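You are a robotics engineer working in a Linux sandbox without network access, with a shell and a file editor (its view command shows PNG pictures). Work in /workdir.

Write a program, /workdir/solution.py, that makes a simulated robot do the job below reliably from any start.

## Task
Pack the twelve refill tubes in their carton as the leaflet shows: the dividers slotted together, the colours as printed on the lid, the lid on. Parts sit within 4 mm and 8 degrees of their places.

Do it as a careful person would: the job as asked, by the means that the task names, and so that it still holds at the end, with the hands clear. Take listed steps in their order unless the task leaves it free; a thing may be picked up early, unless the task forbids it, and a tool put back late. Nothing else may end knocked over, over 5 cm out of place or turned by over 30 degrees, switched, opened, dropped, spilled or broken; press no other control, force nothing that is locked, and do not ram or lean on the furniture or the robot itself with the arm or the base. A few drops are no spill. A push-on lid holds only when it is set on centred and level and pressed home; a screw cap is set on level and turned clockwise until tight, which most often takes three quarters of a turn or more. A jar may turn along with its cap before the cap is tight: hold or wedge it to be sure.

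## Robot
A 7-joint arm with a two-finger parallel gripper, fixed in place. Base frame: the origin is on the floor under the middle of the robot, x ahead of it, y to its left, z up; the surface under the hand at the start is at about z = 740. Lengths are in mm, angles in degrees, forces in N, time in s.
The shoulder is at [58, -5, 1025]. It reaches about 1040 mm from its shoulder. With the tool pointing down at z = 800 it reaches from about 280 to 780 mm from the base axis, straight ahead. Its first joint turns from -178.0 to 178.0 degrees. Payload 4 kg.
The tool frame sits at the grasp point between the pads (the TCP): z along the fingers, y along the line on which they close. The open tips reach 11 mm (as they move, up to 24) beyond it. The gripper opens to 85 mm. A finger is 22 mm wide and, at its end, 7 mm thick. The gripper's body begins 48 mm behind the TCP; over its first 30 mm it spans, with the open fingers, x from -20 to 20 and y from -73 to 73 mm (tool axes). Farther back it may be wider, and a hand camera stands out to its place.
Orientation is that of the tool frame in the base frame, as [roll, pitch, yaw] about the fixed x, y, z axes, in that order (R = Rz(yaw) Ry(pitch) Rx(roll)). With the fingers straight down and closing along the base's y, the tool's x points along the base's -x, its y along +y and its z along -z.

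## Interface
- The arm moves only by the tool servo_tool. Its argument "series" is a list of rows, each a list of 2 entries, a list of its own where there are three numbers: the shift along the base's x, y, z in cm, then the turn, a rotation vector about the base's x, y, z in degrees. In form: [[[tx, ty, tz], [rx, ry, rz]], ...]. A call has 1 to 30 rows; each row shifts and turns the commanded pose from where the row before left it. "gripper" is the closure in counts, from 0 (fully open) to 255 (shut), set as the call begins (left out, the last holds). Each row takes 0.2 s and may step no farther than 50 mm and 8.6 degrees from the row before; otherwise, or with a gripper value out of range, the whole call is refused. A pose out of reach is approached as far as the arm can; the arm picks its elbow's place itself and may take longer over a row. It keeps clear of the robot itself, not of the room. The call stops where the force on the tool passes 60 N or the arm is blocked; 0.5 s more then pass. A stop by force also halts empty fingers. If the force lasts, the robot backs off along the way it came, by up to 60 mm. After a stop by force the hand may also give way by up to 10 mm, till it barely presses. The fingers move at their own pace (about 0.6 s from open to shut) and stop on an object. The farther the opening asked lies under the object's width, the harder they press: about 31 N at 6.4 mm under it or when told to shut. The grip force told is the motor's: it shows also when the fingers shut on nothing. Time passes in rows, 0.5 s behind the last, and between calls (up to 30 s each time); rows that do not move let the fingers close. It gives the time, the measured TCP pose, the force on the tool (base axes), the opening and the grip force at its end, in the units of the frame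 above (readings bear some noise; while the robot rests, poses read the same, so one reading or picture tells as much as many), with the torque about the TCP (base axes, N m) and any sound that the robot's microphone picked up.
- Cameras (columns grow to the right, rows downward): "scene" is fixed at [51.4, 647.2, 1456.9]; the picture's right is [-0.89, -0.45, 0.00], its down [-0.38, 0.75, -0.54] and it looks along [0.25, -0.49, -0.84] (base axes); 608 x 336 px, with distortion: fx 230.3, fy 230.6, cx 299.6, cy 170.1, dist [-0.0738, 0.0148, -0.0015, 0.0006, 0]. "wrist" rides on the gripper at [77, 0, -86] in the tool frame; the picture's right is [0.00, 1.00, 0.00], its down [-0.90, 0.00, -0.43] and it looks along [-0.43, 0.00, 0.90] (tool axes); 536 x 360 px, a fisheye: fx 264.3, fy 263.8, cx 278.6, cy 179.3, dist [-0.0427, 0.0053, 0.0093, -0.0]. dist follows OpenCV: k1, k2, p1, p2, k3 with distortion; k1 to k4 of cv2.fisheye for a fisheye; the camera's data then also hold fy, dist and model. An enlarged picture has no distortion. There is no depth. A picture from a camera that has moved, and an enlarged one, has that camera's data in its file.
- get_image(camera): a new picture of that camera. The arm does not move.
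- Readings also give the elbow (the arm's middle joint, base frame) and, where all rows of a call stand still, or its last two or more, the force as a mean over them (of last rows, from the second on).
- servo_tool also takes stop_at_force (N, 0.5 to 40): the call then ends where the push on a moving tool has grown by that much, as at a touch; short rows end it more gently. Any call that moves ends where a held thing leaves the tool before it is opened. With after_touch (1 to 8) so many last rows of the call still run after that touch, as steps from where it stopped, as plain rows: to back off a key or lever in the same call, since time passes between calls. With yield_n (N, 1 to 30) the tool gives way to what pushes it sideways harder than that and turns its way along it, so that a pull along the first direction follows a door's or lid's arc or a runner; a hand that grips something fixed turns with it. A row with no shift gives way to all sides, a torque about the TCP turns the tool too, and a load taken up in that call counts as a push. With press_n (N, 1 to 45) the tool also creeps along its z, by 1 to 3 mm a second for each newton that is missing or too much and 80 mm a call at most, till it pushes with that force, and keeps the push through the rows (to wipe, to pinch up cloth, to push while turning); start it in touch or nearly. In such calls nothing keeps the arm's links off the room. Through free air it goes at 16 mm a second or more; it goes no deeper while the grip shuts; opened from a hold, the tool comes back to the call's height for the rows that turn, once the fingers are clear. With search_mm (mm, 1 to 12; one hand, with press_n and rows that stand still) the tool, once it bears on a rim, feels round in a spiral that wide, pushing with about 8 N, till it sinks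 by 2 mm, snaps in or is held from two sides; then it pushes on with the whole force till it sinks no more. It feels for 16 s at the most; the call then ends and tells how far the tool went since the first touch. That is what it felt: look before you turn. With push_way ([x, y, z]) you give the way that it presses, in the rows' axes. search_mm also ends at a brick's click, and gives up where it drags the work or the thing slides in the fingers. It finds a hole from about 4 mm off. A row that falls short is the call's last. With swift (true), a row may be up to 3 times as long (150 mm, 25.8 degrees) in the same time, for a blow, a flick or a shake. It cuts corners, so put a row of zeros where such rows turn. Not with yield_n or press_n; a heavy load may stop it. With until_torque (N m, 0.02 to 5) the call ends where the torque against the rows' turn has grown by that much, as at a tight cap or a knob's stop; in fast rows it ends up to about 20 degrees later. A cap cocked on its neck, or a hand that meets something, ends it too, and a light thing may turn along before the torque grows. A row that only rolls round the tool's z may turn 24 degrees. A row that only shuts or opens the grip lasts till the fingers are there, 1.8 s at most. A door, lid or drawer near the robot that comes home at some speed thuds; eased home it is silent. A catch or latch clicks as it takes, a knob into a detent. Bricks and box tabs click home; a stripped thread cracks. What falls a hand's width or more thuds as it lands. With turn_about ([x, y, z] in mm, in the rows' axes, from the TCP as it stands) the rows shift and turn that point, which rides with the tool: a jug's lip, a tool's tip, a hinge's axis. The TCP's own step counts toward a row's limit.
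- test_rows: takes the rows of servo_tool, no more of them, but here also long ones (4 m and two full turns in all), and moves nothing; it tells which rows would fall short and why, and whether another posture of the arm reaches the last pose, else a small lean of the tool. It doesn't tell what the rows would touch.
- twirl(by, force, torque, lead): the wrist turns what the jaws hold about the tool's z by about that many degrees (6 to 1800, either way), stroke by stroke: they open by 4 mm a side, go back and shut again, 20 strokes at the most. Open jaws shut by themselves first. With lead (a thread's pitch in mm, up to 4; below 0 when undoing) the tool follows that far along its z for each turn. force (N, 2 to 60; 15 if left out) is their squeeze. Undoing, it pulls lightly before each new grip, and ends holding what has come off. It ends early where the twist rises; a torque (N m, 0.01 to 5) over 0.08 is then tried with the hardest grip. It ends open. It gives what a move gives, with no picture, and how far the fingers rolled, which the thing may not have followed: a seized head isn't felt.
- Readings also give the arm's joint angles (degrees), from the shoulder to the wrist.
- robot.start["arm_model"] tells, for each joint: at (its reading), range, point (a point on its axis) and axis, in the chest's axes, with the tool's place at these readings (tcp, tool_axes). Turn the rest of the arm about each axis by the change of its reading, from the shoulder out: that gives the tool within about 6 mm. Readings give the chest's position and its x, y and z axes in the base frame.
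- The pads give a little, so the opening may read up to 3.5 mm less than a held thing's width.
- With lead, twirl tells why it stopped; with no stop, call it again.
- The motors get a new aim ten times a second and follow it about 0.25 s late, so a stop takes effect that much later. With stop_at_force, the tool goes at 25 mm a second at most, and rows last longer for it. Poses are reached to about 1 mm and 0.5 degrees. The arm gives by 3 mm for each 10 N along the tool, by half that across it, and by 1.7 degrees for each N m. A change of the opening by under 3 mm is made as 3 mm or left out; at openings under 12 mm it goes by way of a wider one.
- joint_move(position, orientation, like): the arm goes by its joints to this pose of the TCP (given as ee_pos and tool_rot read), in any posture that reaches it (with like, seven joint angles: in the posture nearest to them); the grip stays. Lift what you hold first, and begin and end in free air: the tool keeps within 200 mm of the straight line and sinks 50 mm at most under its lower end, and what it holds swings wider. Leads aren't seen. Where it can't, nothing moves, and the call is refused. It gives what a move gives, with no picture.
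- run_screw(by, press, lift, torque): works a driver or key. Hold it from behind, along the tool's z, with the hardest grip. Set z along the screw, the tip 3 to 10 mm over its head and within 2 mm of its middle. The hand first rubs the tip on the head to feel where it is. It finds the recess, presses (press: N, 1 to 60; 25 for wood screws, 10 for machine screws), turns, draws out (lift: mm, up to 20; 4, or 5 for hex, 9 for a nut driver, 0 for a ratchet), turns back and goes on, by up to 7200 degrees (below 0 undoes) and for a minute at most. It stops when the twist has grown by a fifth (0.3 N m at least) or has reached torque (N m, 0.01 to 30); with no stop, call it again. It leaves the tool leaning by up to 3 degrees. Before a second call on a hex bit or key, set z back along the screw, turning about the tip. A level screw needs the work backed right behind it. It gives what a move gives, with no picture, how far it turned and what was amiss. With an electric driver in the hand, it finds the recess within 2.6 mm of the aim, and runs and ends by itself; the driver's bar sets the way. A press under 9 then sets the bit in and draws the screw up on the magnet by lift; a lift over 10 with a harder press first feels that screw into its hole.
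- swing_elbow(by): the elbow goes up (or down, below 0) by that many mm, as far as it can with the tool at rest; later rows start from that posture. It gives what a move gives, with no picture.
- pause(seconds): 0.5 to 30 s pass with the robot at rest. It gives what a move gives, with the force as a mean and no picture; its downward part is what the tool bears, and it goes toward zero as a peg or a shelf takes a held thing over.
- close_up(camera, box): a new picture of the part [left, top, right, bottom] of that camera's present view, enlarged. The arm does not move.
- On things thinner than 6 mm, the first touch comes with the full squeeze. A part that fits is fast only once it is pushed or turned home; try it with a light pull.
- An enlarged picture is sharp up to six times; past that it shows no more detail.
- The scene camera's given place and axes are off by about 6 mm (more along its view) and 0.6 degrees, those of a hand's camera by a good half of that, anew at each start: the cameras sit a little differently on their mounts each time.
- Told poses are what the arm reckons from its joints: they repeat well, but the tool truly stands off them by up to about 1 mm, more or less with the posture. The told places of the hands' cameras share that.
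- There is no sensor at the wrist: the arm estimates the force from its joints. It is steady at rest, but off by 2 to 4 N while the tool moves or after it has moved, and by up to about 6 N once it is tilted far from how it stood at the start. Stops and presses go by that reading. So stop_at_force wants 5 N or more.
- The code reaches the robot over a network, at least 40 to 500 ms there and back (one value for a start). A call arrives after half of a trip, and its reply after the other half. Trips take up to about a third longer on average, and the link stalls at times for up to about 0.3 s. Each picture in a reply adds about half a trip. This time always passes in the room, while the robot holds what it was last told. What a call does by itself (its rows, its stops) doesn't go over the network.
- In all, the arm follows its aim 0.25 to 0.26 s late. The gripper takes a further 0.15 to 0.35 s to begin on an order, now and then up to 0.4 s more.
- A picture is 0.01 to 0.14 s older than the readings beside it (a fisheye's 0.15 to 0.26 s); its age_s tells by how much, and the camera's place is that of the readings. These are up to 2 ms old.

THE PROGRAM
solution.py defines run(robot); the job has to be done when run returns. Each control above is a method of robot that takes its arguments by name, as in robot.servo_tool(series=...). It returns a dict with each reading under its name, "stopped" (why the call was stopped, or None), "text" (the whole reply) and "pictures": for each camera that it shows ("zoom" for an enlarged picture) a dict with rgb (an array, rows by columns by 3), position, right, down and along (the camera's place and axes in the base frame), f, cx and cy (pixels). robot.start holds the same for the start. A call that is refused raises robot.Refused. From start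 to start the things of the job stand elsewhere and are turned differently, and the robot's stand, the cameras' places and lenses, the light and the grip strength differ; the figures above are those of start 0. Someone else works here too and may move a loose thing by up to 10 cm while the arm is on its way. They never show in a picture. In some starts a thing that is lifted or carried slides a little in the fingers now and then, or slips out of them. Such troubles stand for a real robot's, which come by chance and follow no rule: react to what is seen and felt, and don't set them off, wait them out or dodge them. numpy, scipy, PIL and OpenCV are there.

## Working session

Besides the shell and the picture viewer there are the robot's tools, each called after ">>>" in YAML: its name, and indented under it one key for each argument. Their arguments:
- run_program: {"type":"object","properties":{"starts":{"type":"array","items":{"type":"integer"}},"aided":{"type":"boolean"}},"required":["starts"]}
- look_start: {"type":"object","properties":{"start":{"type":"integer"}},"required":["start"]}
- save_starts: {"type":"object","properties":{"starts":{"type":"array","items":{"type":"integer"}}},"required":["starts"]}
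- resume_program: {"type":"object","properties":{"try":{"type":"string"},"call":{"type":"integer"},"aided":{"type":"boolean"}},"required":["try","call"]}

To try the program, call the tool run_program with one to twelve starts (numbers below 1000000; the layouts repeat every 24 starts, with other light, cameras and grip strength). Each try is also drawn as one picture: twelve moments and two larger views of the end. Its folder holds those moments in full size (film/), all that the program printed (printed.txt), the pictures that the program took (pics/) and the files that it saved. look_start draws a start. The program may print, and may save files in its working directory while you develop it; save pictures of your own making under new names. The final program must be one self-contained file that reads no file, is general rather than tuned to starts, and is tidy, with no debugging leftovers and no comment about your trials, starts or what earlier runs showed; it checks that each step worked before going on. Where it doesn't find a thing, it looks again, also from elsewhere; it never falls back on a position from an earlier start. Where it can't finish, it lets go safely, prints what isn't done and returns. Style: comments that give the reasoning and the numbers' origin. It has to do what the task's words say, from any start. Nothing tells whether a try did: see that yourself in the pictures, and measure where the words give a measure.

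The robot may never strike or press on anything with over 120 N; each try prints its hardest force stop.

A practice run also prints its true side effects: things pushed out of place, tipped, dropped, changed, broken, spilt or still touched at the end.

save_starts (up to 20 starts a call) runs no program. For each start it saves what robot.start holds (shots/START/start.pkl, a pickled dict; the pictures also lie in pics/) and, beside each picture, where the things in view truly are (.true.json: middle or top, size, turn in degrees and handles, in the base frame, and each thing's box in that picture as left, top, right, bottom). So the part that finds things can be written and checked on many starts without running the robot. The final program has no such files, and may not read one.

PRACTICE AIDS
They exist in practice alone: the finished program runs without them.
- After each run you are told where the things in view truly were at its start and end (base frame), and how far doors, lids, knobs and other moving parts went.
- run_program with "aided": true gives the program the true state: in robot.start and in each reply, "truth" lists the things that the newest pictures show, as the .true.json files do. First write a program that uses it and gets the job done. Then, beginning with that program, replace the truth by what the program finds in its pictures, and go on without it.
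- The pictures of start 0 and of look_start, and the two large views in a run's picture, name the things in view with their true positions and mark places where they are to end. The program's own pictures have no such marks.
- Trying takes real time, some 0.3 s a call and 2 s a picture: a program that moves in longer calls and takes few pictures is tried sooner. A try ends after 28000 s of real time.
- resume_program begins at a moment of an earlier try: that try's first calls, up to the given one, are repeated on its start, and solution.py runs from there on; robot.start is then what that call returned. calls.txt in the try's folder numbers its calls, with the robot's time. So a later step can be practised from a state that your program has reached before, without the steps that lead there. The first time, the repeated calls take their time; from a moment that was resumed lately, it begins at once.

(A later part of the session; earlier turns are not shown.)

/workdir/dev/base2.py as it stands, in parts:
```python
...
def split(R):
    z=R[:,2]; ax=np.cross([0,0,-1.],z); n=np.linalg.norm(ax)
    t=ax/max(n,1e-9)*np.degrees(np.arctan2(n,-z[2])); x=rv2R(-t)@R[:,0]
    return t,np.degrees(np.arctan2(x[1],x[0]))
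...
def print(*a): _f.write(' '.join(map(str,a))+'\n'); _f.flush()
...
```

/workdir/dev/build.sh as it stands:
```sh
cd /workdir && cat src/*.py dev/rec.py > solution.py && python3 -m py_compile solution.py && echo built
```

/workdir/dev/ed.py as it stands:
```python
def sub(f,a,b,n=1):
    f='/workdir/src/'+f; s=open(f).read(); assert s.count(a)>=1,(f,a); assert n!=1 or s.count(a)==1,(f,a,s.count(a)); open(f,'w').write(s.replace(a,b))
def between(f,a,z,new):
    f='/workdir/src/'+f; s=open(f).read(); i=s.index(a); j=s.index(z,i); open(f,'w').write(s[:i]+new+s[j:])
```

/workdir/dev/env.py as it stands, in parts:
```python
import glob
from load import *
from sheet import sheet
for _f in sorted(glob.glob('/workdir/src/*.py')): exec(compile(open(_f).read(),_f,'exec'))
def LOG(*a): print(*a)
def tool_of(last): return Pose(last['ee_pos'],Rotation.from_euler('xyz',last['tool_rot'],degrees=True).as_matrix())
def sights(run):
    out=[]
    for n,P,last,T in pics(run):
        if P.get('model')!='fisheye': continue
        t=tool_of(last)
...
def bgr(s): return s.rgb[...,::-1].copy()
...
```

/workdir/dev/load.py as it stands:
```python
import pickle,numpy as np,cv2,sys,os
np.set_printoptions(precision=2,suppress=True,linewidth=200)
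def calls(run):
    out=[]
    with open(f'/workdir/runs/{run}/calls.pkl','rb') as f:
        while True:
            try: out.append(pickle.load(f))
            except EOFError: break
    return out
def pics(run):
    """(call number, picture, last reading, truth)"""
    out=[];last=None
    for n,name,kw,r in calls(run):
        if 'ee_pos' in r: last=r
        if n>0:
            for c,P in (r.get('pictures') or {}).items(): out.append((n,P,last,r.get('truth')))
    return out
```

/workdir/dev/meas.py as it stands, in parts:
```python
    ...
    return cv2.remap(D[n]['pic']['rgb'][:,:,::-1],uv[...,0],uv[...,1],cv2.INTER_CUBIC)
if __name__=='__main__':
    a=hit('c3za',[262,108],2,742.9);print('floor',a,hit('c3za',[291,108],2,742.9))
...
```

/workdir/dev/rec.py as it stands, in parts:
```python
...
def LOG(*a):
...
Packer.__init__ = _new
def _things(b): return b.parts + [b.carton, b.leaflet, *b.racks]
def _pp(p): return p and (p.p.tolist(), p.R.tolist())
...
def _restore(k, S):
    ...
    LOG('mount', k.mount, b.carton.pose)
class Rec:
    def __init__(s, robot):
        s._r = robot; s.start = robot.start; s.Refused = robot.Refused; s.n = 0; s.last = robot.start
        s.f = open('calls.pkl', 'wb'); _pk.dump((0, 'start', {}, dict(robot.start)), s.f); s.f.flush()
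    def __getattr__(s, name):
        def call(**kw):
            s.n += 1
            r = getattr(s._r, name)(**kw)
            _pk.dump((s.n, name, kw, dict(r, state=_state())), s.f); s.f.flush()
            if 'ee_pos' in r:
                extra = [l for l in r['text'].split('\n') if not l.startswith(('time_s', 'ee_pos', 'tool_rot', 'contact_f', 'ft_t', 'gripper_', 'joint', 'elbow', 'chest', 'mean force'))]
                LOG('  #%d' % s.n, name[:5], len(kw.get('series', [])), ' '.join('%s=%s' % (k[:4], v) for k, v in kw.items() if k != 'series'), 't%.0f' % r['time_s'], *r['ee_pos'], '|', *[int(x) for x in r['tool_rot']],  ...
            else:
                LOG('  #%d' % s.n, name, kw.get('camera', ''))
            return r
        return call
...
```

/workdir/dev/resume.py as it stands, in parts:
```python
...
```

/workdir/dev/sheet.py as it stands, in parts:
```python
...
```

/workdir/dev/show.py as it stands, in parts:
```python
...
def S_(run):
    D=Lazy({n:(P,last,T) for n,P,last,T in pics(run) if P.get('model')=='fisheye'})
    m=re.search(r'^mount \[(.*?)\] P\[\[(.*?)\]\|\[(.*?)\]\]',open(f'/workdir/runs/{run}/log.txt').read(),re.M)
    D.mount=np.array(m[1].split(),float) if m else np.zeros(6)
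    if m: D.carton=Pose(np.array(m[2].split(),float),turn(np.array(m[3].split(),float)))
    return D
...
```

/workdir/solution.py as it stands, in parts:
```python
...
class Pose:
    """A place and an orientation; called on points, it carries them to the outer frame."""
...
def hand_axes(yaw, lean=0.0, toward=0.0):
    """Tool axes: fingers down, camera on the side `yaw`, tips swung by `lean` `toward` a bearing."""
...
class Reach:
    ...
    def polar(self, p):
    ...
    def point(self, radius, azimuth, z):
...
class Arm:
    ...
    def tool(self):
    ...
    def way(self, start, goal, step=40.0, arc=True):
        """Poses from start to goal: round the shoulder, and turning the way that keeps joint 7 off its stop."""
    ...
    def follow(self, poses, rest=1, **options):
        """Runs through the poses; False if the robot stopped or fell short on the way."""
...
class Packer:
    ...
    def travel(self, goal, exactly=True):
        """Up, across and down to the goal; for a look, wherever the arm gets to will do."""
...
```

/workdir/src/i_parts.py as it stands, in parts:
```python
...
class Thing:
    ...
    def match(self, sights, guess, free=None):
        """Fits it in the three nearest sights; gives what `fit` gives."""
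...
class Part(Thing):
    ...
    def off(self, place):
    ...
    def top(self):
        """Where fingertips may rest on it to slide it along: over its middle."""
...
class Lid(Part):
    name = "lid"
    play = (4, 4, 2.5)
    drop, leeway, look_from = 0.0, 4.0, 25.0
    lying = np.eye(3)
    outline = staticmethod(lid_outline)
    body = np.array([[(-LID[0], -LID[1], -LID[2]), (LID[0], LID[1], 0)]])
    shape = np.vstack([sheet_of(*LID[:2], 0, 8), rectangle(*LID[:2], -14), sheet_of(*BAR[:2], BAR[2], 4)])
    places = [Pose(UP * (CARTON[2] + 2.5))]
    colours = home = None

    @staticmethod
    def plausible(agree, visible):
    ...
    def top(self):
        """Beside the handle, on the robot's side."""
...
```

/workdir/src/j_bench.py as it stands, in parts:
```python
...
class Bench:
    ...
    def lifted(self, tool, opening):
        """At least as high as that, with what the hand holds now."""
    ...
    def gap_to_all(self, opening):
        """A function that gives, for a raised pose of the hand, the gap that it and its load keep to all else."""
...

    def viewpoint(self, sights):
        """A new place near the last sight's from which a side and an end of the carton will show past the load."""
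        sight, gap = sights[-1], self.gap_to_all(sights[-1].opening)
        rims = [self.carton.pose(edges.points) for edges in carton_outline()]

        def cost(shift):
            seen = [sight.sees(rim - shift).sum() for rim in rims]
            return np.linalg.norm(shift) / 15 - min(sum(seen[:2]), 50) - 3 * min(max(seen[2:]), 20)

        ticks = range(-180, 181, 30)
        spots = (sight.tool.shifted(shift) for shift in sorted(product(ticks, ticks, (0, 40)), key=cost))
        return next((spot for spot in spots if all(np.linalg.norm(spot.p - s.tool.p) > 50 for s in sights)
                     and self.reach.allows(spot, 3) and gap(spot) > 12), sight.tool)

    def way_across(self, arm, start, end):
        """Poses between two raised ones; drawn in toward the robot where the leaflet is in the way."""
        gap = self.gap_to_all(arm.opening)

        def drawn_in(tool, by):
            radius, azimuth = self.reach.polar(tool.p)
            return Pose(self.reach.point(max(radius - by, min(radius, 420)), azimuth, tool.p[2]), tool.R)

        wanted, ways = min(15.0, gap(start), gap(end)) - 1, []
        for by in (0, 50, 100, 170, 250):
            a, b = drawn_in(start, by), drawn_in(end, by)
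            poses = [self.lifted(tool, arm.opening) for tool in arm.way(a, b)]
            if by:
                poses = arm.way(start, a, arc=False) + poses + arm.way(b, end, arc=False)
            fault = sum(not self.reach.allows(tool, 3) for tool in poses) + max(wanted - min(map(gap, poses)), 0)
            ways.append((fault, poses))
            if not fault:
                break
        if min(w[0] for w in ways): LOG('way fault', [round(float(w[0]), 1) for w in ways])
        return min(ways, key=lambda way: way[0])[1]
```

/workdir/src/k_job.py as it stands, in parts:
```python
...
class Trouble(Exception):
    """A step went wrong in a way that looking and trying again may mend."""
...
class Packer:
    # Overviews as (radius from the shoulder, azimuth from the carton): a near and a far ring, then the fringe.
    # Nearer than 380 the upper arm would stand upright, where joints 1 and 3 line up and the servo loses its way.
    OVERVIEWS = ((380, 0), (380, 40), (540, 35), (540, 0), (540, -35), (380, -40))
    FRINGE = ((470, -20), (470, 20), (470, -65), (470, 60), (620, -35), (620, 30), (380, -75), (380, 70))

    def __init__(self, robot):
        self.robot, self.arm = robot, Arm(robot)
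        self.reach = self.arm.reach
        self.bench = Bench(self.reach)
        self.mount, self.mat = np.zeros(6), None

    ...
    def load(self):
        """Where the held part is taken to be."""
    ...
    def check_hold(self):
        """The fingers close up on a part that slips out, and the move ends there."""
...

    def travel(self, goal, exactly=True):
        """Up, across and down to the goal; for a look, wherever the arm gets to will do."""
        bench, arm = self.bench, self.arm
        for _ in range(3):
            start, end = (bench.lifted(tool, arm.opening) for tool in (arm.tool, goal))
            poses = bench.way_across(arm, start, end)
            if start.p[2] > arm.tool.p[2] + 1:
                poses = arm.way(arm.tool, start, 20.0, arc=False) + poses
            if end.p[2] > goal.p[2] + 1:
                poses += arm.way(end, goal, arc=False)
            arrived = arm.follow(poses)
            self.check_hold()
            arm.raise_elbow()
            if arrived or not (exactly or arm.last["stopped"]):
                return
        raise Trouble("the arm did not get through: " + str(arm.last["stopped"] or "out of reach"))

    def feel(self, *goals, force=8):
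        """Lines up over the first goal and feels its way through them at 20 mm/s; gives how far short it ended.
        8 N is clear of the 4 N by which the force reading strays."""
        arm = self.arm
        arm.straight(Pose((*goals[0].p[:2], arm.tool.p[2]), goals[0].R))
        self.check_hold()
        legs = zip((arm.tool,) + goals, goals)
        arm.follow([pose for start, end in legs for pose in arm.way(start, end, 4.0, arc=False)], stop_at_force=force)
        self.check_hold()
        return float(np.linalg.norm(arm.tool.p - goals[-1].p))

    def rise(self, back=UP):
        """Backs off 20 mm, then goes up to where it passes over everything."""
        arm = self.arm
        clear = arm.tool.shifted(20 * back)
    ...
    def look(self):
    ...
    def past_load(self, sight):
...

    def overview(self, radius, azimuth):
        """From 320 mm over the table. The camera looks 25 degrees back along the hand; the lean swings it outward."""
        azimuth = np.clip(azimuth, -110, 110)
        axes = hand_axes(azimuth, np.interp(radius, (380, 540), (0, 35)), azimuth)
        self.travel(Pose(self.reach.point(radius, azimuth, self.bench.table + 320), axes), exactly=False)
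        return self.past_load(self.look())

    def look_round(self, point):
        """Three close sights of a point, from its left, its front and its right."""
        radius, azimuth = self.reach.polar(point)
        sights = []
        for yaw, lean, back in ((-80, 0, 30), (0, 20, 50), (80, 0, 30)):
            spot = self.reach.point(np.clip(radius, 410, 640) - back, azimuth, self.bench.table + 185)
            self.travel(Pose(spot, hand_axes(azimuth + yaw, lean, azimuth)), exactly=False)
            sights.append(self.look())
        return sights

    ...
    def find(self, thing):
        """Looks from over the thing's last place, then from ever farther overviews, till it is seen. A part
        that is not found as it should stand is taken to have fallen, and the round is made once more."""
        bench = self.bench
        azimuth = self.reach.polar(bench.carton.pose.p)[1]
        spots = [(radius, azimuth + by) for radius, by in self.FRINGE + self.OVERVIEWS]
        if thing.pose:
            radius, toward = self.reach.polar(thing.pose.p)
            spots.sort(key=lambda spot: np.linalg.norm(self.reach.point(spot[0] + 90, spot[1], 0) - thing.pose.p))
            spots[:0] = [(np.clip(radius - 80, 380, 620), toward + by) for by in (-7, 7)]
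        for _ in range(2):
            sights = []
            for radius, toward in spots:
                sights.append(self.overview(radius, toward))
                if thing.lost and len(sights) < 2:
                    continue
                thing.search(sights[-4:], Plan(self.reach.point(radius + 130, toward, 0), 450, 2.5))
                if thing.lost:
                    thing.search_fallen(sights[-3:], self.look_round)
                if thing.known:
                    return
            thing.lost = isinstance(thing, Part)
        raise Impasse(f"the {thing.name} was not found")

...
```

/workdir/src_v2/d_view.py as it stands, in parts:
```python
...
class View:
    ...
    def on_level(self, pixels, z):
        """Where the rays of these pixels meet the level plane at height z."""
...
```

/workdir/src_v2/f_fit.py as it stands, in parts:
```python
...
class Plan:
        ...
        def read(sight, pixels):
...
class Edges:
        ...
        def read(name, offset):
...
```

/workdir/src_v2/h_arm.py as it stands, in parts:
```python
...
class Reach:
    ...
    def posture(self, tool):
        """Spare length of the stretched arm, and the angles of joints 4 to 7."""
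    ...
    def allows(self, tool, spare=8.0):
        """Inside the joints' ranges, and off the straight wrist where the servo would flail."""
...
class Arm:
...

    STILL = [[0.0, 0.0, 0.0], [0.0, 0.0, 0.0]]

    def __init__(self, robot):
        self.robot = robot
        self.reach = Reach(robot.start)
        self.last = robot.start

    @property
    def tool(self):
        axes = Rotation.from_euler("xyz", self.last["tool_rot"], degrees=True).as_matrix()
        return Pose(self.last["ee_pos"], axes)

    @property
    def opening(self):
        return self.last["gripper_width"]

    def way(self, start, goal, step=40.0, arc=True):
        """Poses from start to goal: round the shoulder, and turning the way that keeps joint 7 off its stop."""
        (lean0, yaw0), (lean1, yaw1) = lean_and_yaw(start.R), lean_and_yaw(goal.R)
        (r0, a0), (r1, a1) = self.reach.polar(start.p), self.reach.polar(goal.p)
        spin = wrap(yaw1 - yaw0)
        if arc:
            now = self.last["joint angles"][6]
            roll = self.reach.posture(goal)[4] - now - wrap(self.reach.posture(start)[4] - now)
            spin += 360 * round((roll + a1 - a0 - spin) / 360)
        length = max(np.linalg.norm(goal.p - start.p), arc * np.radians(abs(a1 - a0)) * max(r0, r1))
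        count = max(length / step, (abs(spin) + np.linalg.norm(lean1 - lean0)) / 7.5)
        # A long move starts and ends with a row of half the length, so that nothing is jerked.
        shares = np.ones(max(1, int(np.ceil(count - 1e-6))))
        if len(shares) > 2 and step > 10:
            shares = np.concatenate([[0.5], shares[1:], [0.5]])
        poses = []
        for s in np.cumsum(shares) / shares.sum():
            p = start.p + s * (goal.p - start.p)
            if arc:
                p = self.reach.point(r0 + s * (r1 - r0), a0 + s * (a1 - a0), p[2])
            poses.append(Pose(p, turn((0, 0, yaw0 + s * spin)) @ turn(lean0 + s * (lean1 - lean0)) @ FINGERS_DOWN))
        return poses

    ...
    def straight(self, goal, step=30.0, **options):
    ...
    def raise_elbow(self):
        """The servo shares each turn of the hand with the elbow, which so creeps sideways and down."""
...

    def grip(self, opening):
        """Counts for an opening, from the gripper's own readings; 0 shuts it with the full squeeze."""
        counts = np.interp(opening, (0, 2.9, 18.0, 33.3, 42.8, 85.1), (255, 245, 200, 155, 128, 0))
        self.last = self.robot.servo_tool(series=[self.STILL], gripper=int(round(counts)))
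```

View /workdir/tmp/a.png

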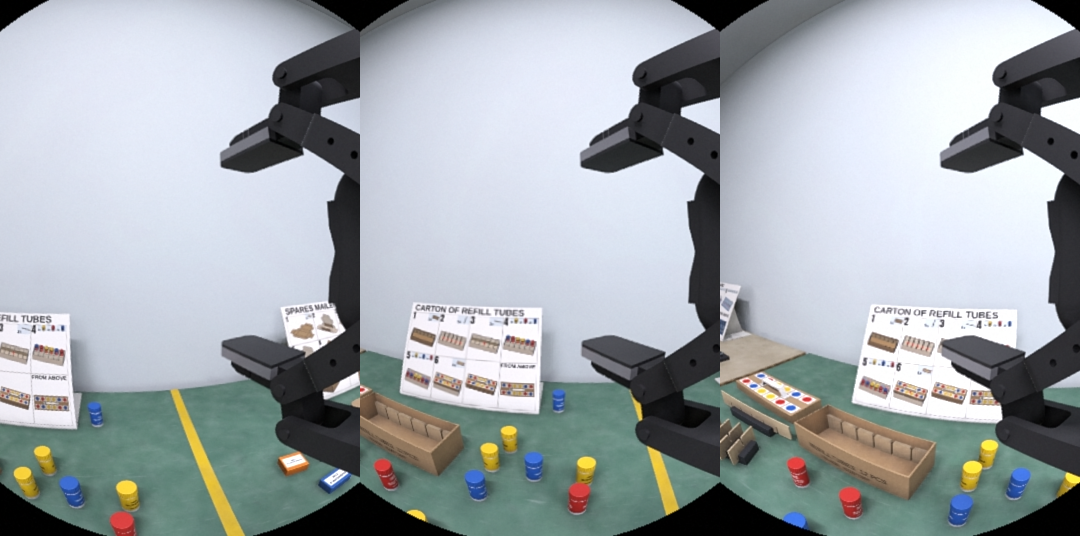

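```bash
cd /workdir/dev; cat > t21.py <<'E'
from env import *
S={s.n:s for s in sights('029_start20')}; print('post20',S[6].on_level([243,207],742), S[4].on_level([200,247],742))
T={s.n:s for s in sights('029_start23')}; print('post23',T[6].on_level([226,313],742))
U={s.n:s for s in sights('029_start9')}; print('post9',U[4].on_level([198,263],742))
for run in ('029_start9','024_start20'):
    for n,_,_,r in calls(run):
        if 'elbow' in r: print(run,n,r['elbow'],np.round(r['joint angles']),str(r.get('stopped'))[:40])
import os
post=np.array([-95,95.])
for run in sorted(os.listdir('/workdir/runs')):
    if run[:3] in ('023','024','029'):
        C=calls(run); side=np.sign(C[0][3]['pictures']['scene']['position'][1])
        E=np.array([r['elbow'] for *_,r in C if 'elbow' in r]); d=np.linalg.norm(E[:,:2]-post*(1,side),axis=1); print(run,E[d.argmin()],round(d.min()),end=' ; ')
E
python3 t21.py | cut -c1-1500; python3 - <<'E'
import sys; sys.path.insert(0,'/workdir/dev')
from env import *
S={s.n:s for s in sights('029_start20')}
cv2.imwrite('/workdir/tmp/a.png',np.hstack([bgr(S[6]),cv2.resize(np.asarray(calls('029_start9')[0][3]['pictures']['scene']['rgb'])[...,::-1],(651,360))]))
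E
```

```text
post20 [-58.37 184.78 742.  ] [-41.37 165.52 742.  ]
post23 [-39.71 162.89 742.  ]
post9 [-44.27 153.33 742.  ]
029_start9 0 [59.0, 124.1, 1427.1] [93. 17. -1. 86.  0. 77. 86.] None
029_start9 1 [86.9, 64.0, 1439.9] [72.  9. 29. 98. -7. 54.  7.] None
029_start9 3 [81.1, 74.1, 1438.1] [79. 10. 29. 94. -5. 77.  6.] None
029_start9 5 [67.1, 74.9, 1439.0] [89. 10. 16. 93. -3. 78.  3.] stopped in row 6: the arm was blocked (a
029_start9 6 [75.0, 74.1, 1439.0] [83. 10. -5. 92.  1. 78. -1.] stopped in row 5: the arm was blocked (a
029_start9 7 [75.0, 74.1, 1439.0] [83. 10. -5. 92.  1. 77. -1.] stopped in row 2: the arm was blocked (a
029_start9 8 [73.9, 68.9, 1440.0] [83. 10. -6. 90.  1. 81. -1.] None
029_start9 9 [89.0, 65.9, 1439.0] [ 71.  10. -20.  82.   4.  88.  -4.] None
024_start20 0 [124.0, 92.1, 1430.2] [ 58.  15.   2.  80.  -0.  84. 124.] None
024_start20 1 [78.0, 15.0, 1445.3] [ 54.   3.  19. 105.  -2.  52.   2.] None
024_start20 3 [62.0, -10.1, 1445.0] [ 67.  -1.   2. 106.   0.  67.  -0.] None
024_start20 5 [67.6, -4.0, 1446.1] [116.  -1.  11. 106.   0.  68.  -0.] None
024_start20 7 [64.0, 7.0, 1445.9] [162.  -1.  58. 106.   1.  62.   0.] None
024_start20 8 [64.2, 8.1, 1445.9] [162.  -1.  58. 106.   1.  61.   1.] None
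024_start20 9 [62.9, 8.1, 1446.0] [162.  -1.  58. 106.   1.  61.   0.] None
024_start20 10 [71.0, 5.1, 1445.0] [161.  -2.  57. 103.   2.  65.  -1.] None
024_start20 11 [78.0, 2.1, 1444.8] [161.  -3.  55.  98.   3.  70.  -2.] None
023_start0 [  52.1   -4.  1446.1] 177 ; 023_start17 [  53.9   -5.2 1446. ] 179 ; 023_start22 [  67.1   75.2 1439. ] 163 ; 023_start5 [  49.9   -4.9 1444.9] 176 ; 024_start10 [  54.    -7.9 1445.1] 173 ; 024_start14 [  50.2   -5.  1445.1] 176 ; 024_start15 [  54.    -4.9 1446.1] 179 ; 024_start19 [  52.   -5. 1445.] 178 ; 024_start2 [  55.2   -5.1 1446.2] 180 ; 024_start20 [  62.9    8.1 1446. ] 180 ; 024_start23 [  43.9 -152.  1416.8] 150 ; 024_start3 [  54.1   -4.9 1445.9] 179 ; 029_start1 [ 121.    89.1 1431.9] 216 ; 029_start20 [  54.1  167.  1411. ] 166 ; 029_start23 [  45.1 -151.9 1416.9] 151 ; 029_start4 [ -42.9  286.1 1316.1] 198 ; 029_start6 [  79.1   71.1 1439.1] 176 ; 029_start7 [  48.1  158.8 1413.9] 157 ; 029_start8 [  67.8   75.  1439. ] 164 ; 029_start9 [  59.   124.1 1427.1] 157 ; 
```

```bash
cd /workdir; cat > exp/body.py <<'E'

def run(robot):
    k = Packer(robot); arm = k.arm; R = k.reach; out = []
    def say(n): print(n, np.round(R.polar(arm.tool.p)), np.round(arm.last['joint angles']), np.round(arm.last['elbow']), str(arm.last['stopped'])[:50])
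    for r, lean, z, step in ((380, 0, 320, 40), (380, 0, 320, 20), (430, 11, 320, 40), (470, 20, 320, 40), (540, 35, 320, 40), (400, 5, 270, 40), (450, 0, 180, 40)):
        P = lambda az: Pose(R.point(r, az, 740 + z), hand_axes(az, lean, az))
        arm.follow(arm.way(arm.tool, P(54))); arm.follow(arm.way(arm.tool, P(105), step)); say((r, lean, z, step))
    for az in (60, 0):
        k.travel(Pose(R.point(520, az, 1000), hand_axes(az, 0, az)))
        A = hand_axes(az, 55, az + 180)
        goal = Pose(R.point(600, az, 1170) + R.hand * A[:, 2], A)
        arm.follow(arm.way(arm.tool, goal, arc=False)); say('look')
        out.append((arm.last['ee_pos'], arm.last['tool_rot'], robot.get_image(camera='wrist')['pictures']['wrist']))
    import pickle; pickle.dump(out, open('o.pkl', 'wb'))
E
cat src/*.py exp/body.py | sed '/^ *LOG(/d; s/^\( *\)if .*: LOG(.*$//' > solution.py
```

```text
(no output)
```

>>> run_program:
  starts: [9]
  aided: true

```text
start 9: the program ran to its end; ended at 59 s after 20 calls; force stops 0; side effects: none; picture: runs/032_start9/film.png
truly, at the start (base frame, mm): tube carton middle [446.0, 541.0, 775.0], turned -50.0 degrees; short divider middle [81.0, 624.0, 770.0], turned 68.0 degrees; short divider middle [110.0, 613.0, 770.0], turned 68.0 degrees; short divider middle [140.0, 601.0, 770.0], turned 68.0 degrees; short divider middle [170.0, 589.0, 770.0], turned 68.0 degrees; short divider middle [200.0, 577.0, 770.0], turned 68.0 degrees; long divider middle [204.0, 704.0, 770.0], turned -39.0 degrees; red refill tube middle [659.0, 211.0, 770.0], turned -43.0 degrees; blue refill tube middle [652.0, 322.0, 770.0], turned 125.0 degrees; yellow refill tube middle [659.0, 422.0, 770.0], turned 164.0 degrees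; yellow refill tube middle [713.0, 253.0, 770.0], turned -100.0 degrees; red refill tube middle [395.0, 404.0, 770.0], turned 138.0 degrees; blue refill tube middle [308.0, 363.0, 770.0], turned -62.0 degrees; blue refill tube middle [540.0, 328.0, 770.0], turned -38.0 degrees; red refill tube middle [562.0, 130.0, 770.0], turned 16.0 degrees; yellow refill tube middle [422.0, 275.0, 770.0], turned -98.0 degrees
truly, at the end (base frame, mm): tube carton middle [446.0, 541.0, 775.0], turned -50.0 degrees; short divider middle [81.0, 624.0, 770.0], turned 68.0 degrees; short divider middle [110.0, 613.0, 770.0], turned 68.0 degrees; short divider middle [140.0, 601.0, 770.0], turned 68.0 degrees; short divider middle [170.0, 589.0, 770.0], turned 68.0 degrees; short divider middle [200.0, 577.0, 770.0], turned 68.0 degrees; long divider middle [204.0, 704.0, 770.0], turned -39.0 degrees; red refill tube middle [659.0, 211.0, 770.0], turned -43.0 degrees; blue refill tube middle [652.0, 322.0, 770.0], turned 125.0 degrees; yellow refill tube middle [659.0, 422.0, 770.0], turned 164.0 degrees; yellow refill tube middle [713.0, 253.0, 770.0], turned -100.0 degrees; red refill tube middle [395.0, 404.0, 770.0], turned 138.0 degrees; blue refill tube middle [308.0, 363.0, 770.0], turned -62.0 degrees; blue refill tube middle [540.0, 328.0, 770.0], turned -38.0 degrees; red refill tube middle [562.0, 130.0, 770.0], turned 16.0 degrees; yellow refill tube middle [422.0, 275.0, 770.0], turned -98.0 degrees
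(380, 0, 320, 40) [379.  94.] [ 78.  11. -20.  92.   5.  78.  -5.] [  83.   77. 1438.] stopped in row 9: the arm was blocked (arm near th
(380, 0, 320, 20) [381.  97.] [ 79.  12. -22.  92.   5.  78.  -5.] [  81.   79. 1438.] stopped in row 17: the arm was blocked (arm near t
(430, 11, 320, 40) [430.  97.] [ 78.  10. -23.  94.   5.  65.  -5.] [  81.   71. 1439.] stopped in row 11: the arm was blocked (arm near t
(470, 20, 320, 40) [470. 105.] [ 77.  11. -34.  97.   9.  54.  -9.] [  84.   74. 1438.] None
(540, 35, 320, 40) [540. 105.] [ 78.  13. -33. 102.  17.  32. -15.] [  84.   86. 1436.] None
(400, 5, 270, 40) [400. 105.] [ 77.  14. -35. 100.   9.  64.  -9.] [  90.   97. 1433.] None
(450, 0, 180, 40) [450. 105.] [ 86.  30. -29.  96.  16.  59. -15.] [  82.  204. 1392.] None
look [364.  60.] [ 57.  47.  -6.  65.   2. 118.  -3.] [ 232.  254. 1312.] None
look [362.   0.] [ -1.  47.  -2.  65.   1. 117.  -1.] [ 367.  -11. 1312.] None
```

```bash
cd /workdir; python3 - <<'E'
import pickle,cv2,numpy as np
o=pickle.load(open(f'runs/032_start9/o.pkl','rb'))
cv2.imwrite('tmp/a.png',np.hstack([np.asarray(P['rgb'])[::-1,::-1,::-1] for _,_,P in o]))
E
```

```text
(no output)
```

View /workdir/tmp/a.png

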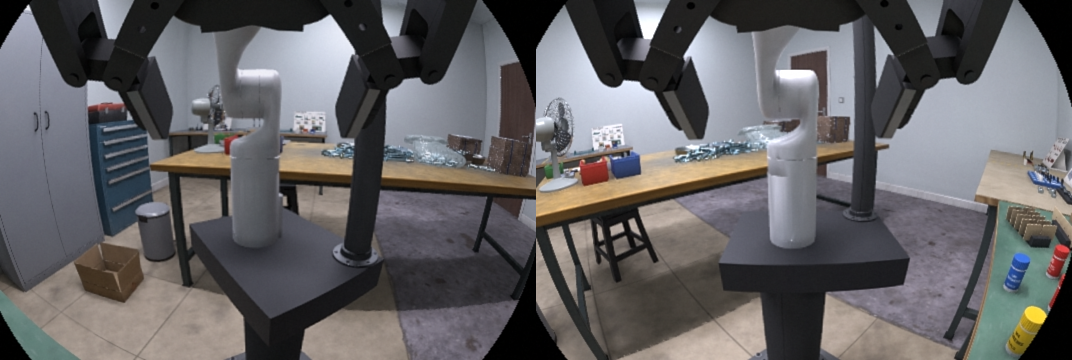

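```bash
cd /workdir/dev; python3 - <<'E'
from ed import *
between('k_job.py','    # Nearer than 380','    def __init__','''    OVERVIEWS = ((430, 0), (430, 40), (540, 35), (540, 0), (540, -35), (430, -40))
    FRINGE = ((470, -20), (470, 20), (470, -65), (470, 60), (620, -35), (620, 30), (380, -75), (380, 70))

''')
between('k_job.py','    def travel(','    def feel(','''    def travel(self, goal, exactly=True):
        """Up, across and down to the goal; for a look, wherever the arm gets to will do."""
        bench, arm = self.bench, self.arm
        for attempt in range(3):
            if attempt == 2 or arm.flipped:
                self.untangle()
            start, end = (bench.lifted(tool, arm.opening) for tool in (arm.tool, goal))
            poses = bench.way_across(arm, start, end)
            if start.p[2] > arm.tool.p[2] + 1:
                poses = arm.way(arm.tool, start, 20.0, arc=False) + poses
            if end.p[2] > goal.p[2] + 1:
                poses += arm.way(end, goal, arc=False)
            arrived = arm.follow(poses)
            self.check_hold()
            arm.raise_elbow()
            if arrived or attempt and not exactly:
                return
        raise Trouble("the arm did not get through: " + str(arm.last["stopped"] or "out of reach"))

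    def untangle(self):
        """Brings the joints back to the posture that Reach reckons with. A joint move strays by up to 200 mm
        and sinks by up to 50, so it begins near the robot and 60 mm over the leaflet's top."""
        arm, (radius, azimuth) = self.arm, self.reach.polar(self.arm.tool.p)
        LOG('UNTANGLE')
        self.rise()
        arm.straight(Pose(self.reach.point(min(radius, 540), azimuth, self.bench.table + 325), arm.tool.R))
        if arm.tool.p[2] > self.bench.table + 300:
            arm.unwind(self.bench.outlook(540, np.clip(azimuth, -70, 70)))
        self.check_hold()

''')
between('k_job.py','    def overview(','    def look_round(','''    def overview(self, radius, azimuth):
        self.travel(self.bench.outlook(radius, azimuth), exactly=False)
        return self.past_load(self.look())

''')
sub('j_bench.py','''    def viewpoint(self, sights):''','''    def outlook(self, radius, azimuth):
        """The hand's pose for a wide view. The camera looks 25 degrees back along the hand; the lean swings it
        outward. Nearer than 380 mm the upper arm would stand upright, where joints 1 and 3 line up; higher, or
        farther to the left, the forearm would meet the post on the robot's stand."""
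        azimuth = np.clip(azimuth, -110, 100)
        lean, height = (np.interp(radius, (380, 540), span) for span in ((0, 35), (280, 320)))
        return Pose(self.reach.point(max(radius, 380), azimuth, self.table + height), hand_axes(azimuth, lean, azimuth))

    def viewpoint(self, sights):''')
between('j_bench.py','    def way_across(','        if min(w[0]','''    def way_across(self, arm, start, end):
        """Poses between two raised ones; drawn in toward the robot where the leaflet is in the way, and higher
        where a leaning hand would come into line with the forearm."""
        gap = self.gap_to_all(arm.opening)

        def detour(tool, inward, upward):
            radius, azimuth = self.reach.polar(tool.p)
            height = max(tool.p[2], min(tool.p[2] + upward, self.table + 320))
            return Pose(self.reach.point(max(radius - inward, min(radius, 420)), azimuth, height), tool.R)

        wanted, ways = min(15.0, gap(start), gap(end)) - 1, []
        for by in sorted(product((0, 50, 100, 170, 250), (0, 70, 150, 230)), key=sum):
            a, b = detour(start, *by), detour(end, *by)
            poses = [self.lifted(tool, arm.opening) for tool in arm.way(a, b)]
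            if any(by):
                poses = arm.way(start, a, arc=False) + poses + arm.way(b, end, arc=False)
            fault = sum(not self.reach.allows(tool, 3) for tool in poses) + max(wanted - min(map(gap, poses)), 0)
            ways.append((fault, poses))
            if not fault:
                break
''')
sub('k_job.py','np.clip(radius - 80, 380, 620)','min(radius - 60, 620)')
sub('h_arm.py','''    def way(self, start''','''    @property
    def flipped(self):
        """Whether the wrist has passed through the straight position, which leaves joint 7 half a turn off."""
        return self.last["joint angles"][5] < 0

    def way(self, start''')
sub('h_arm.py','''    def grip(self, opening):''','''    def unwind(self, tool):
        """Goes by the joints to a pose, with the elbow up and the wrist bent the usual way."""
        like = [self.reach.polar(tool.p)[1], 10.0, 0.0, *self.reach.posture(tool)[1:]]
        angles = Rotation.from_matrix(tool.R).as_euler("xyz", degrees=True)
        try:
            self.last = self.robot.joint_move(position=tool.p.tolist(), orientation=angles.tolist(), like=list(map(float, like)))
        except self.robot.Refused as reason:
            print("The joints stay as they are:", reason)

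    def grip(self, opening):''')
E
cat > t22.py <<'E'
# replays the way faults
from env import *
import re,os,time
src=open('/workdir/dev/rec.py').read(); exec(src[src.index('def _things'):src.index('class Rec')])
def packer(run,n):
    C=calls(run); last=[r for m,_,_,r in C if m<=n and 'ee_pos' in r][-1]
    class R: start=C[0][3]
    k=Packer(R); k.arm.last=last
    S=[r for m,_,_,r in C if m==n][0]['state']
    global LOG; L=LOG; LOG=lambda *a:0; _restore(k,S); LOG=L
    return k,C
if __name__=='__main__':
  for run in sorted(os.listdir('/workdir/runs')):
    if run[:3] not in ('024','029'): continue
    L=open(f'/workdir/runs/{run}/log.txt').read().split('\n')
    for i,l in enumerate(L):
        if l.startswith('way fault'):
            n=int(re.match(r'  #(\d+)',L[i+1]).group(1)); k,C=packer(run,n); k.arm.last=[r for m,_,_,r in C if m<n and 'ee_pos' in r][-1]
            m=n
            while len(C[m][2].get('series',[]))==30: m+=1
            end=tool_of(C[m][3]); b=k.bench; t=time.time()
            print(run,n,l,end=' -> '); P=b.way_across(k.arm,b.lifted(k.arm.tool,k.arm.opening),b.lifted(end,k.arm.opening))
            Q=np.array([k.reach.posture(p) for p in P]); print(len(P),'z',round(max(p.p[2] for p in P)),'min',Q.min(0).round(),'max',Q.max(0).round(),'%.1fs'%(time.time()-t))
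E
python3 t22.py | cut -c1-260
```

```text
024_start15 1 way fault [2.0, 3.0, 3.0, 3.0, 3.0] -> way fault [2.0, 3.0, 3.0, 3.0, 3.0, 3.0, 3.0, 3.0, 3.0, 3.0, 3.0, 3.0, 3.0, 3.0, 3.0, 3.0, 3.0, 3.0, 3.0, 3.0]
22 z 1082 min [177.  82.   0.  52.   1.] max [276. 104.  13.  85. 168.] 0.1s
024_start3 1 way fault [2.0, 4.0, 4.0, 4.0, 4.0] -> way fault [2.0, 4.0, 3.0, 4.0, 4.0, 3.0, 4.0, 4.0, 4.0, 3.0, 4.0, 4.0, 4.0, 4.0, 4.0, 4.0, 4.0, 4.0, 4.0, 4.0]
23 z 1060 min [161.  78.   0.  52.  -0.] max [276. 104.  13.  82. 167.] 0.1s
029_start1 1 way fault [1.0, 2.0, 2.0, 2.0, 2.0] -> way fault [1.0, 2.0, 2.0, 2.0, 2.0, 2.0, 2.0, 2.0, 2.0, 2.0, 2.0, 2.0, 2.0, 2.0, 2.0, 2.0, 2.0, 2.0, 2.0, 2.0]
19 z 1102 min [153.  76.   0.  54.   0.] max [245.  98.  12.  89. 161.] 0.1s
029_start7 1 way fault [2.0, 3.0, 3.0, 3.0, 3.0] -> way fault [2.0, 3.0, 3.0, 3.0, 3.0, 3.0, 3.0, 3.0, 3.0, 3.0, 3.0, 3.0, 3.0, 3.0, 3.0, 3.0, 3.0, 3.0, 3.0, 3.0]
20 z 1061 min [182.  84.   0.  54.   0.] max [243.  97.  13.  81. 173.] 0.1s
029_start7 331 way fault [22.0, 19.0, 14.0, 9.0, 6.0] -> way fault [22.0, 19.0, 25.0, 14.0, 20.0, 31.0, 17.0, 10.0, 26.0, 32.0, 13.0, 21.0, 6.0, 27.0, 17.0, 11.0, 23.0, 18.0, 15.0, 17.0]
38 z 899 min [  33.   35.  -30.   43. -102.] max [266. 102.  60. 113.  49.] 0.5s
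029_start8 195 way fault [30.4, 7.3, 4.9, 6.0, 7.2] -> 26 z 1061 min [  24.   29.  -58.   15. -120.] max [211.  90.  50.  88.  79.] 0.3s
```

```bash
cd /workdir/dev; python3 resume.py 029_start8 196
```

```text
built
```

>>> resume_program:
  try: "029_start8"
  call: 196
  aided: true

```text
start 8: the program ran to its end; ended at 792 s after 199 calls; force stops 0; side effects: none; picture: runs/033_start8/film.png
truly, at the start (base frame, mm): tube carton middle [407.0, 491.0, 775.0], turned -45.0 degrees; short divider middle [81.0, 635.0, 770.0], turned 19.0 degrees; short divider middle [91.0, 605.0, 770.0], turned 19.0 degrees; short divider middle [102.0, 575.0, 770.0], turned 19.0 degrees; short divider middle [113.0, 545.0, 770.0], turned 19.0 degrees; short divider middle [123.0, 515.0, 770.0], turned 19.0 degrees; long divider middle [184.0, 671.0, 770.0], turned -48.0 degrees; red refill tube middle [505.0, 546.0, 770.0], turned 155.0 degrees; blue refill tube middle [504.0, 147.0, 770.0], turned 178.0 degrees; yellow refill tube middle [308.0, 419.0, 770.0], turned -172.0 degrees; yellow refill tube middle [602.0, 74.0, 770.0], turned -77.0 degrees; red refill tube middle [260.0, 377.0, 770.0], turned 58.0 degrees; blue refill tube middle [679.0, 284.0, 770.0], turned 156.0 degrees; blue refill tube middle [438.0, 301.0, 770.0], turned -49.0 degrees; red refill tube middle [586.0, 283.0, 770.0], turned 18.0 degrees; yellow refill tube middle [532.0, 234.0, 770.0], turned 8.0 degrees
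truly, at the end (base frame, mm): tube carton lid middle [406.0, 493.0, 812.0], turned 135.0 degrees; leaflet middle [597.0, 668.0, 873.0], turned -44.0 degrees; short divider holder middle [102.0, 573.0, 752.0], turned 20.0 degrees
The joints stay as they are: it found no way there; nothing moved
Again: the lid missed its place, 4 mm short of home
Packed.
```

```bash
cd /workdir; grep -B3 -A7 UNTANGLE runs/033_start8/log.txt | cut -c1-220 | head -40; sh dev/build.sh
```

```text
mount [-5.06  1.2   0.09 -0.18 -0.09  0.11] P[[407.9 492.2 741. ]|[  0.   0. 135.]]
SET DOWN red tube P[[230.6 487.  771. ]|[  -0.   -0. -110.]] 0.00
UNTANGLE
  #1 servo 4  t386 359.4 559.7 909.9 | -179 -50 -15 F 1 -1 0 w 31.6 g27 q 76 57 -16 62 -116 -85 57 
  #2 servo 9  t388 315.0 475.1 1066.5 | -179 -50 -15 F 0 0 -1 w 31.6 g27 q 76 36 -19 74 -122 -93 62 
PRINT The joints stay as they are: it found no way there; nothing moved
  #4 servo 8  t390 214.7 496.0 889.5 | -179 -49 -30 F 2 0 1 w 31.6 g28 q 86 58 -18 65 -129 -98 36 
  #5 get_image wrist
  fit yellow tube [-5.38  2.43  0.  ] [0. 0. 0.] [19  0 12] [19  0 12] True
  #6 servo 2  t392 214.8 495.8 889.8 | -179 -49 -30 F 2 0 1 w 31.6 g27 q 86 58 -18 65 -129 -97 37 
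--
plan red tube P[[505.6 545.8 771. ]|[0. 0. 0.]] 8.7 [  0. -10.   0.] [-2.62 -3.12 25.11]
TAKE red tube P[[505.6 545.8 771. ]|[0. 0. 0.]] True
  #11 servo 1 grip=112 t403 214.4 495.5 852.0 | -179 -49 -30 F 1 0 2 w 47.6 g0 q 86 61 -17 65 -129 -95 34 
UNTANGLE
  #12 servo 4  t405 214.6 495.8 872.4 | -179 -49 -30 F 1 -1 0 w 47.6 g0 q 86 59 -18 65 -129 -96 35 
  #13 servo 9  t407 214.6 495.9 1066.5 | -179 -49 -30 F 2 0 0 w 47.6 g0 q 89 47 -13 51 -130 -113 55 
  #14 joint 0 posi=[244.79087739586117, 507.43401522439046, 1060.991634997194] orie=[180.0, -35.0, 69.99999999999997] like=[70.0, 10.0, 0.0, 103.23332238096684, 7.860901370506218e-15, 31.658661210328802, 0.0] t418 244.5 
  #15 servo 11  t421 503.7 542.1 862.3 | 179 -9 49 F 0 -1 1 w 47.6 g0 q 53 55 6 51 -5 62 1 
  #16 get_image wrist
  fit red tube [1.96 1.88 0.  ] [0. 0. 0.] [22 15 14] [22 15 14] True
  fit red tube [0. 0. 0.] [0. 0. 0.] [22 15 14] [22 15 14] True
built
```

```bash
cd /workdir; grep -A75 -m1 'TAKE lid' runs/033_start8/log.txt | cut -c1-200 | grep -v get_image | head -64
```

```text
TAKE lid P[[220.6 779.2 768. ]|[  0.    0.  136.5]] True
  #148 servo 1 grip=153 t661 390.5 468.1 925.5 | 179 0 134 F 1 0 0 w 33.3 g0 q 43 43 -22 68 15 71 69 
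  #149 servo 30  t668 227.6 555.9 886.7 | 179 32 -11 F 0 -1 0 w 33.3 g0 q 57 52 0 61 -30 80 -59 
  #150 servo 13  t671 231.2 768.2 877.5 | -179 39 -43 F 2 -2 0 w 33.3 g0 q 64 70 3 29 -43 72 -95 
  fit lid [-0.95  0.13  0.  ] [ 0.    0.   -0.17] [ 0  7 12 12 12 12  0  7 12 12 12 12] [ 0  7 12 12 12 12  0  7 12 12 12 12] True
  #152 servo 2  t673 232.9 768.0 878.2 | -179 40 -43 F 1 -2 0 w 33.3 g0 q 64 69 3 30 -43 71 -95 
  #153 servo 23 stop=8 t678 232.5 768.0 795.4 | -179 40 -43 F 1 0 4 w 33.3 g0 q 63 75 1 32 -44 66 -90 
  fit lid [-0.19  0.51  0.  ] [0.   0.   0.15] [ 6 12  8  0  0  0  4 10 10  0  0  0] [ 7 12  8  0  0  0  6 12 10  0  0  0] True
  #155 servo 1 grip=255 t680 232.6 768.1 795.6 | -179 39 -43 F 1 0 4 w 16.3 g27 q 63 75 1 32 -44 66 -90 
  #156 servo 10  t682 233.1 767.8 898.0 | -179 40 -43 F 0 0 0 w 16.3 g27 q 63 69 2 27 -42 74 -97 
way fault [22.0, 19.0, 23.0, 15.0, 20.0, 29.0, 16.0, 10.0, 23.0, 29.0, 13.0, 20.0, 6.0, 23.0, 17.0, 11.0, 20.0, 17.0, 15.0, 16.0]
  #157 servo 30  t690 286.2 369.2 898.0 | 179 40 116 F 0 3 -2 w 16.3 g27 q 67 47 -14 77 32 91 25 
  #158 servo 10  t692 395.8 502.9 897.6 | 179 40 134 F 0 0 0 w 16.3 g27 q 68 62 -13 44 45 97 53 
HELD 159 lid P[[407.1 492.3 870. ]|[  0.2  -0.3 -45.1]]
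  fit lid [-0.36 -0.69  2.96] [ 7.16 -3.78  0.49] [1 0 0 0 0 0 2 3 1 0 0 0] [ 6 12 12  1  0  0  5 12 12  0  0  0] False
  fit lid [-0.15 -0.35  3.39] [0.04 0.56 0.12] [ 6 12 12  0  0  0  5 12 12  0  0  0] [ 6 12 12  0  0  0  6 12 12  0  0  0] True
  fit lid [-5.26 -2.24  2.02] [1.84 5.93 1.66] [1 0 0 0 0 0 1 0 0 0 0 0] [ 4 12 12  0  0  0  4 12 12  0  0  0] False
  fit lid [-0.37 -0.71  3.04] [ 7.34 -3.78  0.48] [1 0 0 0 0 0 2 3 1 0 0 0] [ 6 12 12  1  0  0  5 12 12  0  0  0] False
  fit lid [-0.15 -0.33  3.39] [0.11 0.56 0.12] [ 6 12 12  0  0  0  5 12 12  0  0  0] [ 6 12 12  0  0  0  6 12 12  0  0  0] True
  fit lid [-5.1  -2.25  1.89] [1.9  6.02 1.62] [1 0 0 0 0 0 1 0 0 0 0 0] [ 4 12 12  0  0  0  4 12 12  0  0  0] False
in hand [-0.18 -0.41 -7.61] [0.04 0.56 0.12]
  fit carton [0. 0. 0.] [0. 0. 0.] [0 0 0 0] [0 0 0 0] False
  #160 servo 9  t696 245.7 383.3 897.5 | 179 40 134 F 1 0 1 w 16.3 g28 q 74 44 -18 86 39 85 28 
HELD 161 lid P[[256.5 372.5 862.3]|[  0.4   0.3 -45.2]]
  fit lid [0.08 0.31 0.15] [ 0.05 -0.04  0.14] [ 6 11 12  0  0  0  5 12 12  0  0  0] [ 6 12 12  0  0  0  6 12 12  0  0  0] True
  fit lid [-1.63  0.98 -2.88] [-0.51  5.28  0.36] [0 0 0 0 0 0 0 0 0 0 0 0] [ 5 12 12  0  0  0  4 12 12  0  0  0] False
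  fit lid [-7.53 -5.35  1.84] [ 1.05 -8.19  1.98] [0 0 0 2 2 0 0 0 0 7 4 0] [ 0 12 12 12  6  0  0 12 12 11  6  0] False
  fit lid [0.08 0.36 0.15] [ 0.17 -0.04  0.14] [ 6 11 12  0  0  0  5 12 12  0  0  0] [ 6 12 12  0  0  0  6 12 12  0  0  0] True
  fit lid [-1.24  1.41 -2.35] [-0.64  5.84  0.72] [1 0 0 0 0 0 0 1 0 0 0 0] [ 6 12 12  0  0  0  4 12 12  0  0  0] False
  fit lid [-7.47 -5.3   1.81] [ 1.15 -8.2   1.92] [0 0 0 2 2 0 0 0 0 7 4 0] [ 0 12 12 12  6  0  0 12 12 11  6  0] False
in hand [0.08 0.31 0.15] [ 0.05 -0.04  0.14]
  fit carton [3.14 0.86 0.  ] [ 0.    0.   -0.55] [26 38 23  0] [26 39 24  0] True
  #162 servo 8  t699 394.1 504.6 904.8 | -179 40 134 F 0 0 0 w 16.3 g28 q 69 63 -13 41 45 99 54 
HELD 163 lid P[[405.2 493.5 869.9]|[ -0.1  -0.1 -45.6]]
  fit lid [-0.07 -0.24 -0.14] [-0.11  0.02 -0.09] [ 6 12 12  0  0  0  5 12 12  0  0  0] [ 6 12 12  0  0  0  6 12 12  0  0  0] True
  fit lid [ 1.37  0.36 -7.73] [-1.37  0.89 -2.65] [0 0 0 1 0 0 0 0 0 1 0 0] [ 4 12 10  7  0  0  2 12 12 12  0  0] False
  fit lid [-3.98 -5.4   0.01] [ 0.36 -8.39  0.02] [0 0 0 0 2 0 0 0 0 7 4 0] [ 0 12 12 11  6  0  0 12 12 12  6  0] False
  fit lid [-0.07 -0.17 -0.14] [ 0.06  0.02 -0.09] [ 6 12 12  0  0  0  5 12 12  0  0  0] [ 6 12 12  0  0  0  6 12 12  0  0  0] True
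  fit lid [ 0.61  2.95 -4.4 ] [-2.99  3.85  3.84] [0 0 0 0 0 0 2 2 0 0 0 0] [ 4 12 12  3  0  0  6 12 12  4  0  0] False
  fit lid [-11.74  -4.89   3.97] [ 0.89 -7.11  1.07] [0 0 0 1 1 0 0 0 0 7 4 0] [ 0 12 12 11  6  0  0 12 12 11  6  0] False
in hand [-0.07 -0.24 -0.14] [-0.11  0.02 -0.09]
  fit carton [0. 0. 0.] [0. 0. 0.] [0 0 0 0] [0 0 0 0] False
  #164 servo 7  t702 243.6 384.5 906.0 | -179 40 134 F 3 1 1 w 16.3 g27 q 74 44 -17 85 38 87 29 
HELD 165 lid P[[254.4 373.2 870.9]|[ -0.3   0.  -45.7]]
  fit lid [0.04 0.15 0.05] [0.12 0.01 0.07] [ 6  9 12  0  0  0  5 12 12  0  0  0] [ 6 12 12  0  0  0  6 12 12  0  0  0] True
  fit lid [-0.6   1.25 -2.45] [-0.63  6.02  1.29] [0 0 0 0 0 0 1 0 0 0 0 0] [ 6 12 12  0  0  0  6 12 12  0  0  0] False
  fit lid [-7.85 -5.57  2.  ] [ 1.04 -8.03  1.8 ] [0 0 0 2 2 0 0 0 0 6 4 0] [ 0 12 12 12  6  0  0 12 12 11  6  0] False
  fit lid [0.04 0.17 0.05] [0.18 0.01 0.07] [ 6  9 12  0  0  0  5 12 12  0  0  0] [ 6 12 12  0  0  0  6 12 12  0  0  0] True
  fit lid [-1.05  1.48 -2.4 ] [-0.8   6.04  1.3 ] [0 0 0 0 0 0 1 0 0 0 0 0] [ 6 12 12  0  0  0  6 12 12  0  0  0] False
  fit lid [-7.76 -5.55  1.95] [ 1.1  -8.05  1.79] [0 0 0 2 2 0 0 0 0 6 4 0] [ 0 12 12 12  6  0  0 12 12 11  6  0] False
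in hand [0.04 0.15 0.05] [0.12 0.01 0.07]
  fit carton [-0.34 -0.4   0.  ] [0.   0.   0.07] [26 38 24  0] [26 39 24  0] True
  #166 servo 9  t706 395.1 505.2 906.0 | -179 40 134 F 0 0 -1 w 16.3 g27 q 69 62 -12 42 44 99 55 
  #167 servo 16 stop=8 t710 393.9 504.7 852.6 | -179 40 134 F 2 -1 2 w 16.3 g27 q 69 66 -12 45 44 94 51 stopped in row 15: the force on the tool changed by as much as was asked; the commanded pose now
left lid 0.00 4.1
  #168 servo 7  t712 392.8 505.2 906.0 | -179 40 134 F 1 1 -1 w 16.3 g28 q 69 63 -12 41 44 99 55 
PRINT Again: the lid missed its place, 4 mm short of home
SET DOWN lid P[[220.6 779.2 768. ]|[  0.    0.  136.5]] 0.00
way fault [22.0, 19.0, 24.0, 16.0, 21.0, 30.0, 18.0, 11.0, 23.0, 30.0, 14.0, 20.0, 7.0, 24.0, 17.0, 12.0, 20.0, 17.0, 16.0, 16.0]
  #169 servo 30  t719 181.3 521.2 906.1 | -179 40 -39 F 1 -1 0 w 16.3 g27 q 53 37 -2 96 -50 54 -61 
  #170 servo 10  t721 232.4 768.7 906.1 | -180 40 -43 F -1 0 3 w 16.3 g27 q 63 69 3 25 -43 76 -98 
  #172 servo 2  t723 232.4 768.4 906.2 | -179 40 -43 F 0 0 3 w 16.3 g27 q 63 68 3 28 -43 74 -97 
  #173 servo 28 stop=8 t729 231.7 769.3 806.8 | -179 40 -43 F 1 0 10 w 16.3 g28 q 63 74 1 32 -44 66 -90 
left 5.4
```

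```bash
cd /workdir; grep -h 'left lid' runs/0[23]*/log.txt | awk '{printf "%s ", $4}'; echo; grep -h -A6 'left lid' runs/029_start{1,7}/log.txt | cut -c1-190; cd dev; python3 - <<'E'
from ed import *
sub('k_job.py','''            arm.unwind(self.bench.outlook(540, np.clip(azimuth, -70, 70)))
''','''            outlook = self.bench.outlook(540, np.clip(azimuth, -70, 70))
            arm.follow(arm.way(arm.tool, outlook))
            arm.unwind(outlook)
''')
sub('i_parts.py','''    drop, leeway, look_from = 0.0, 4.0, 25.0
''','''    drop, leeway = 0.0, 14.0    # on the rim it would stop 24 short
    look_from = 25.0
''')
E
sh build.sh
```

```text
-0.31 -0.12 0.59 -0.16 -0.43 0.24 0.38 0.81 -0.25 -0.25 0.34 -0.55 -0.84 -0.09 0.12 1.8 4.1 2.5 
left lid 0.00 0.34
  #342 servo 9 stop=25 t616 363.5 534.0 843.2 | -161 39 -29 F 1 -4 23 w 17.9 g30 q 33 51 -12 84 -46 48 -43 
  #343 servo 1 grip=165 t618 363.7 533.7 844.2 | -161 39 -29 F 2 0 1 w 30.5 g0 q 33 51 -12 84 -46 48 -44 
  #344 servo 4  t620 363.2 533.5 849.1 | -161 39 -30 F 2 0 0 w 30.5 g0 q 33 50 -12 84 -46 48 -45 
  #345 get_image wrist
  fit lid [ 0.05 -0.2   0.2 ] [-0.2   0.36  0.01] [ 7 11 12  0  0  0  5 12 12  0  0  0] [ 9 12 12  0  0  0  6 12 12  0  0  0] True
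placed [ 0.05 -0.2   0.2 ]
--
left lid 0.00 1.8
  #338 servo 9 stop=25 t628 327.3 511.5 841.0 | 179 40 123 F 0 -8 19 w 16.4 g27 q 73 71 -13 36 39 104 41 
  #339 servo 1 grip=165 t630 327.6 511.6 841.7 | 179 40 123 F 1 -3 1 w 30.4 g0 q 73 70 -13 36 39 104 41 
  #340 servo 4  t631 327.8 511.0 848.7 | -179 40 124 F 0 -1 3 w 30.4 g0 q 73 70 -13 36 39 105 42 
  #341 get_image wrist
  fit lid [ 0.17  1.06 -0.29] [0.48 0.3  0.21] [ 6 12 12  0  0  0  5 12  8  0  0  0] [ 6 12 12  0  0  0  6 12 12  0  0  0] True
placed [-0.17 -1.06 -0.29]
built
```

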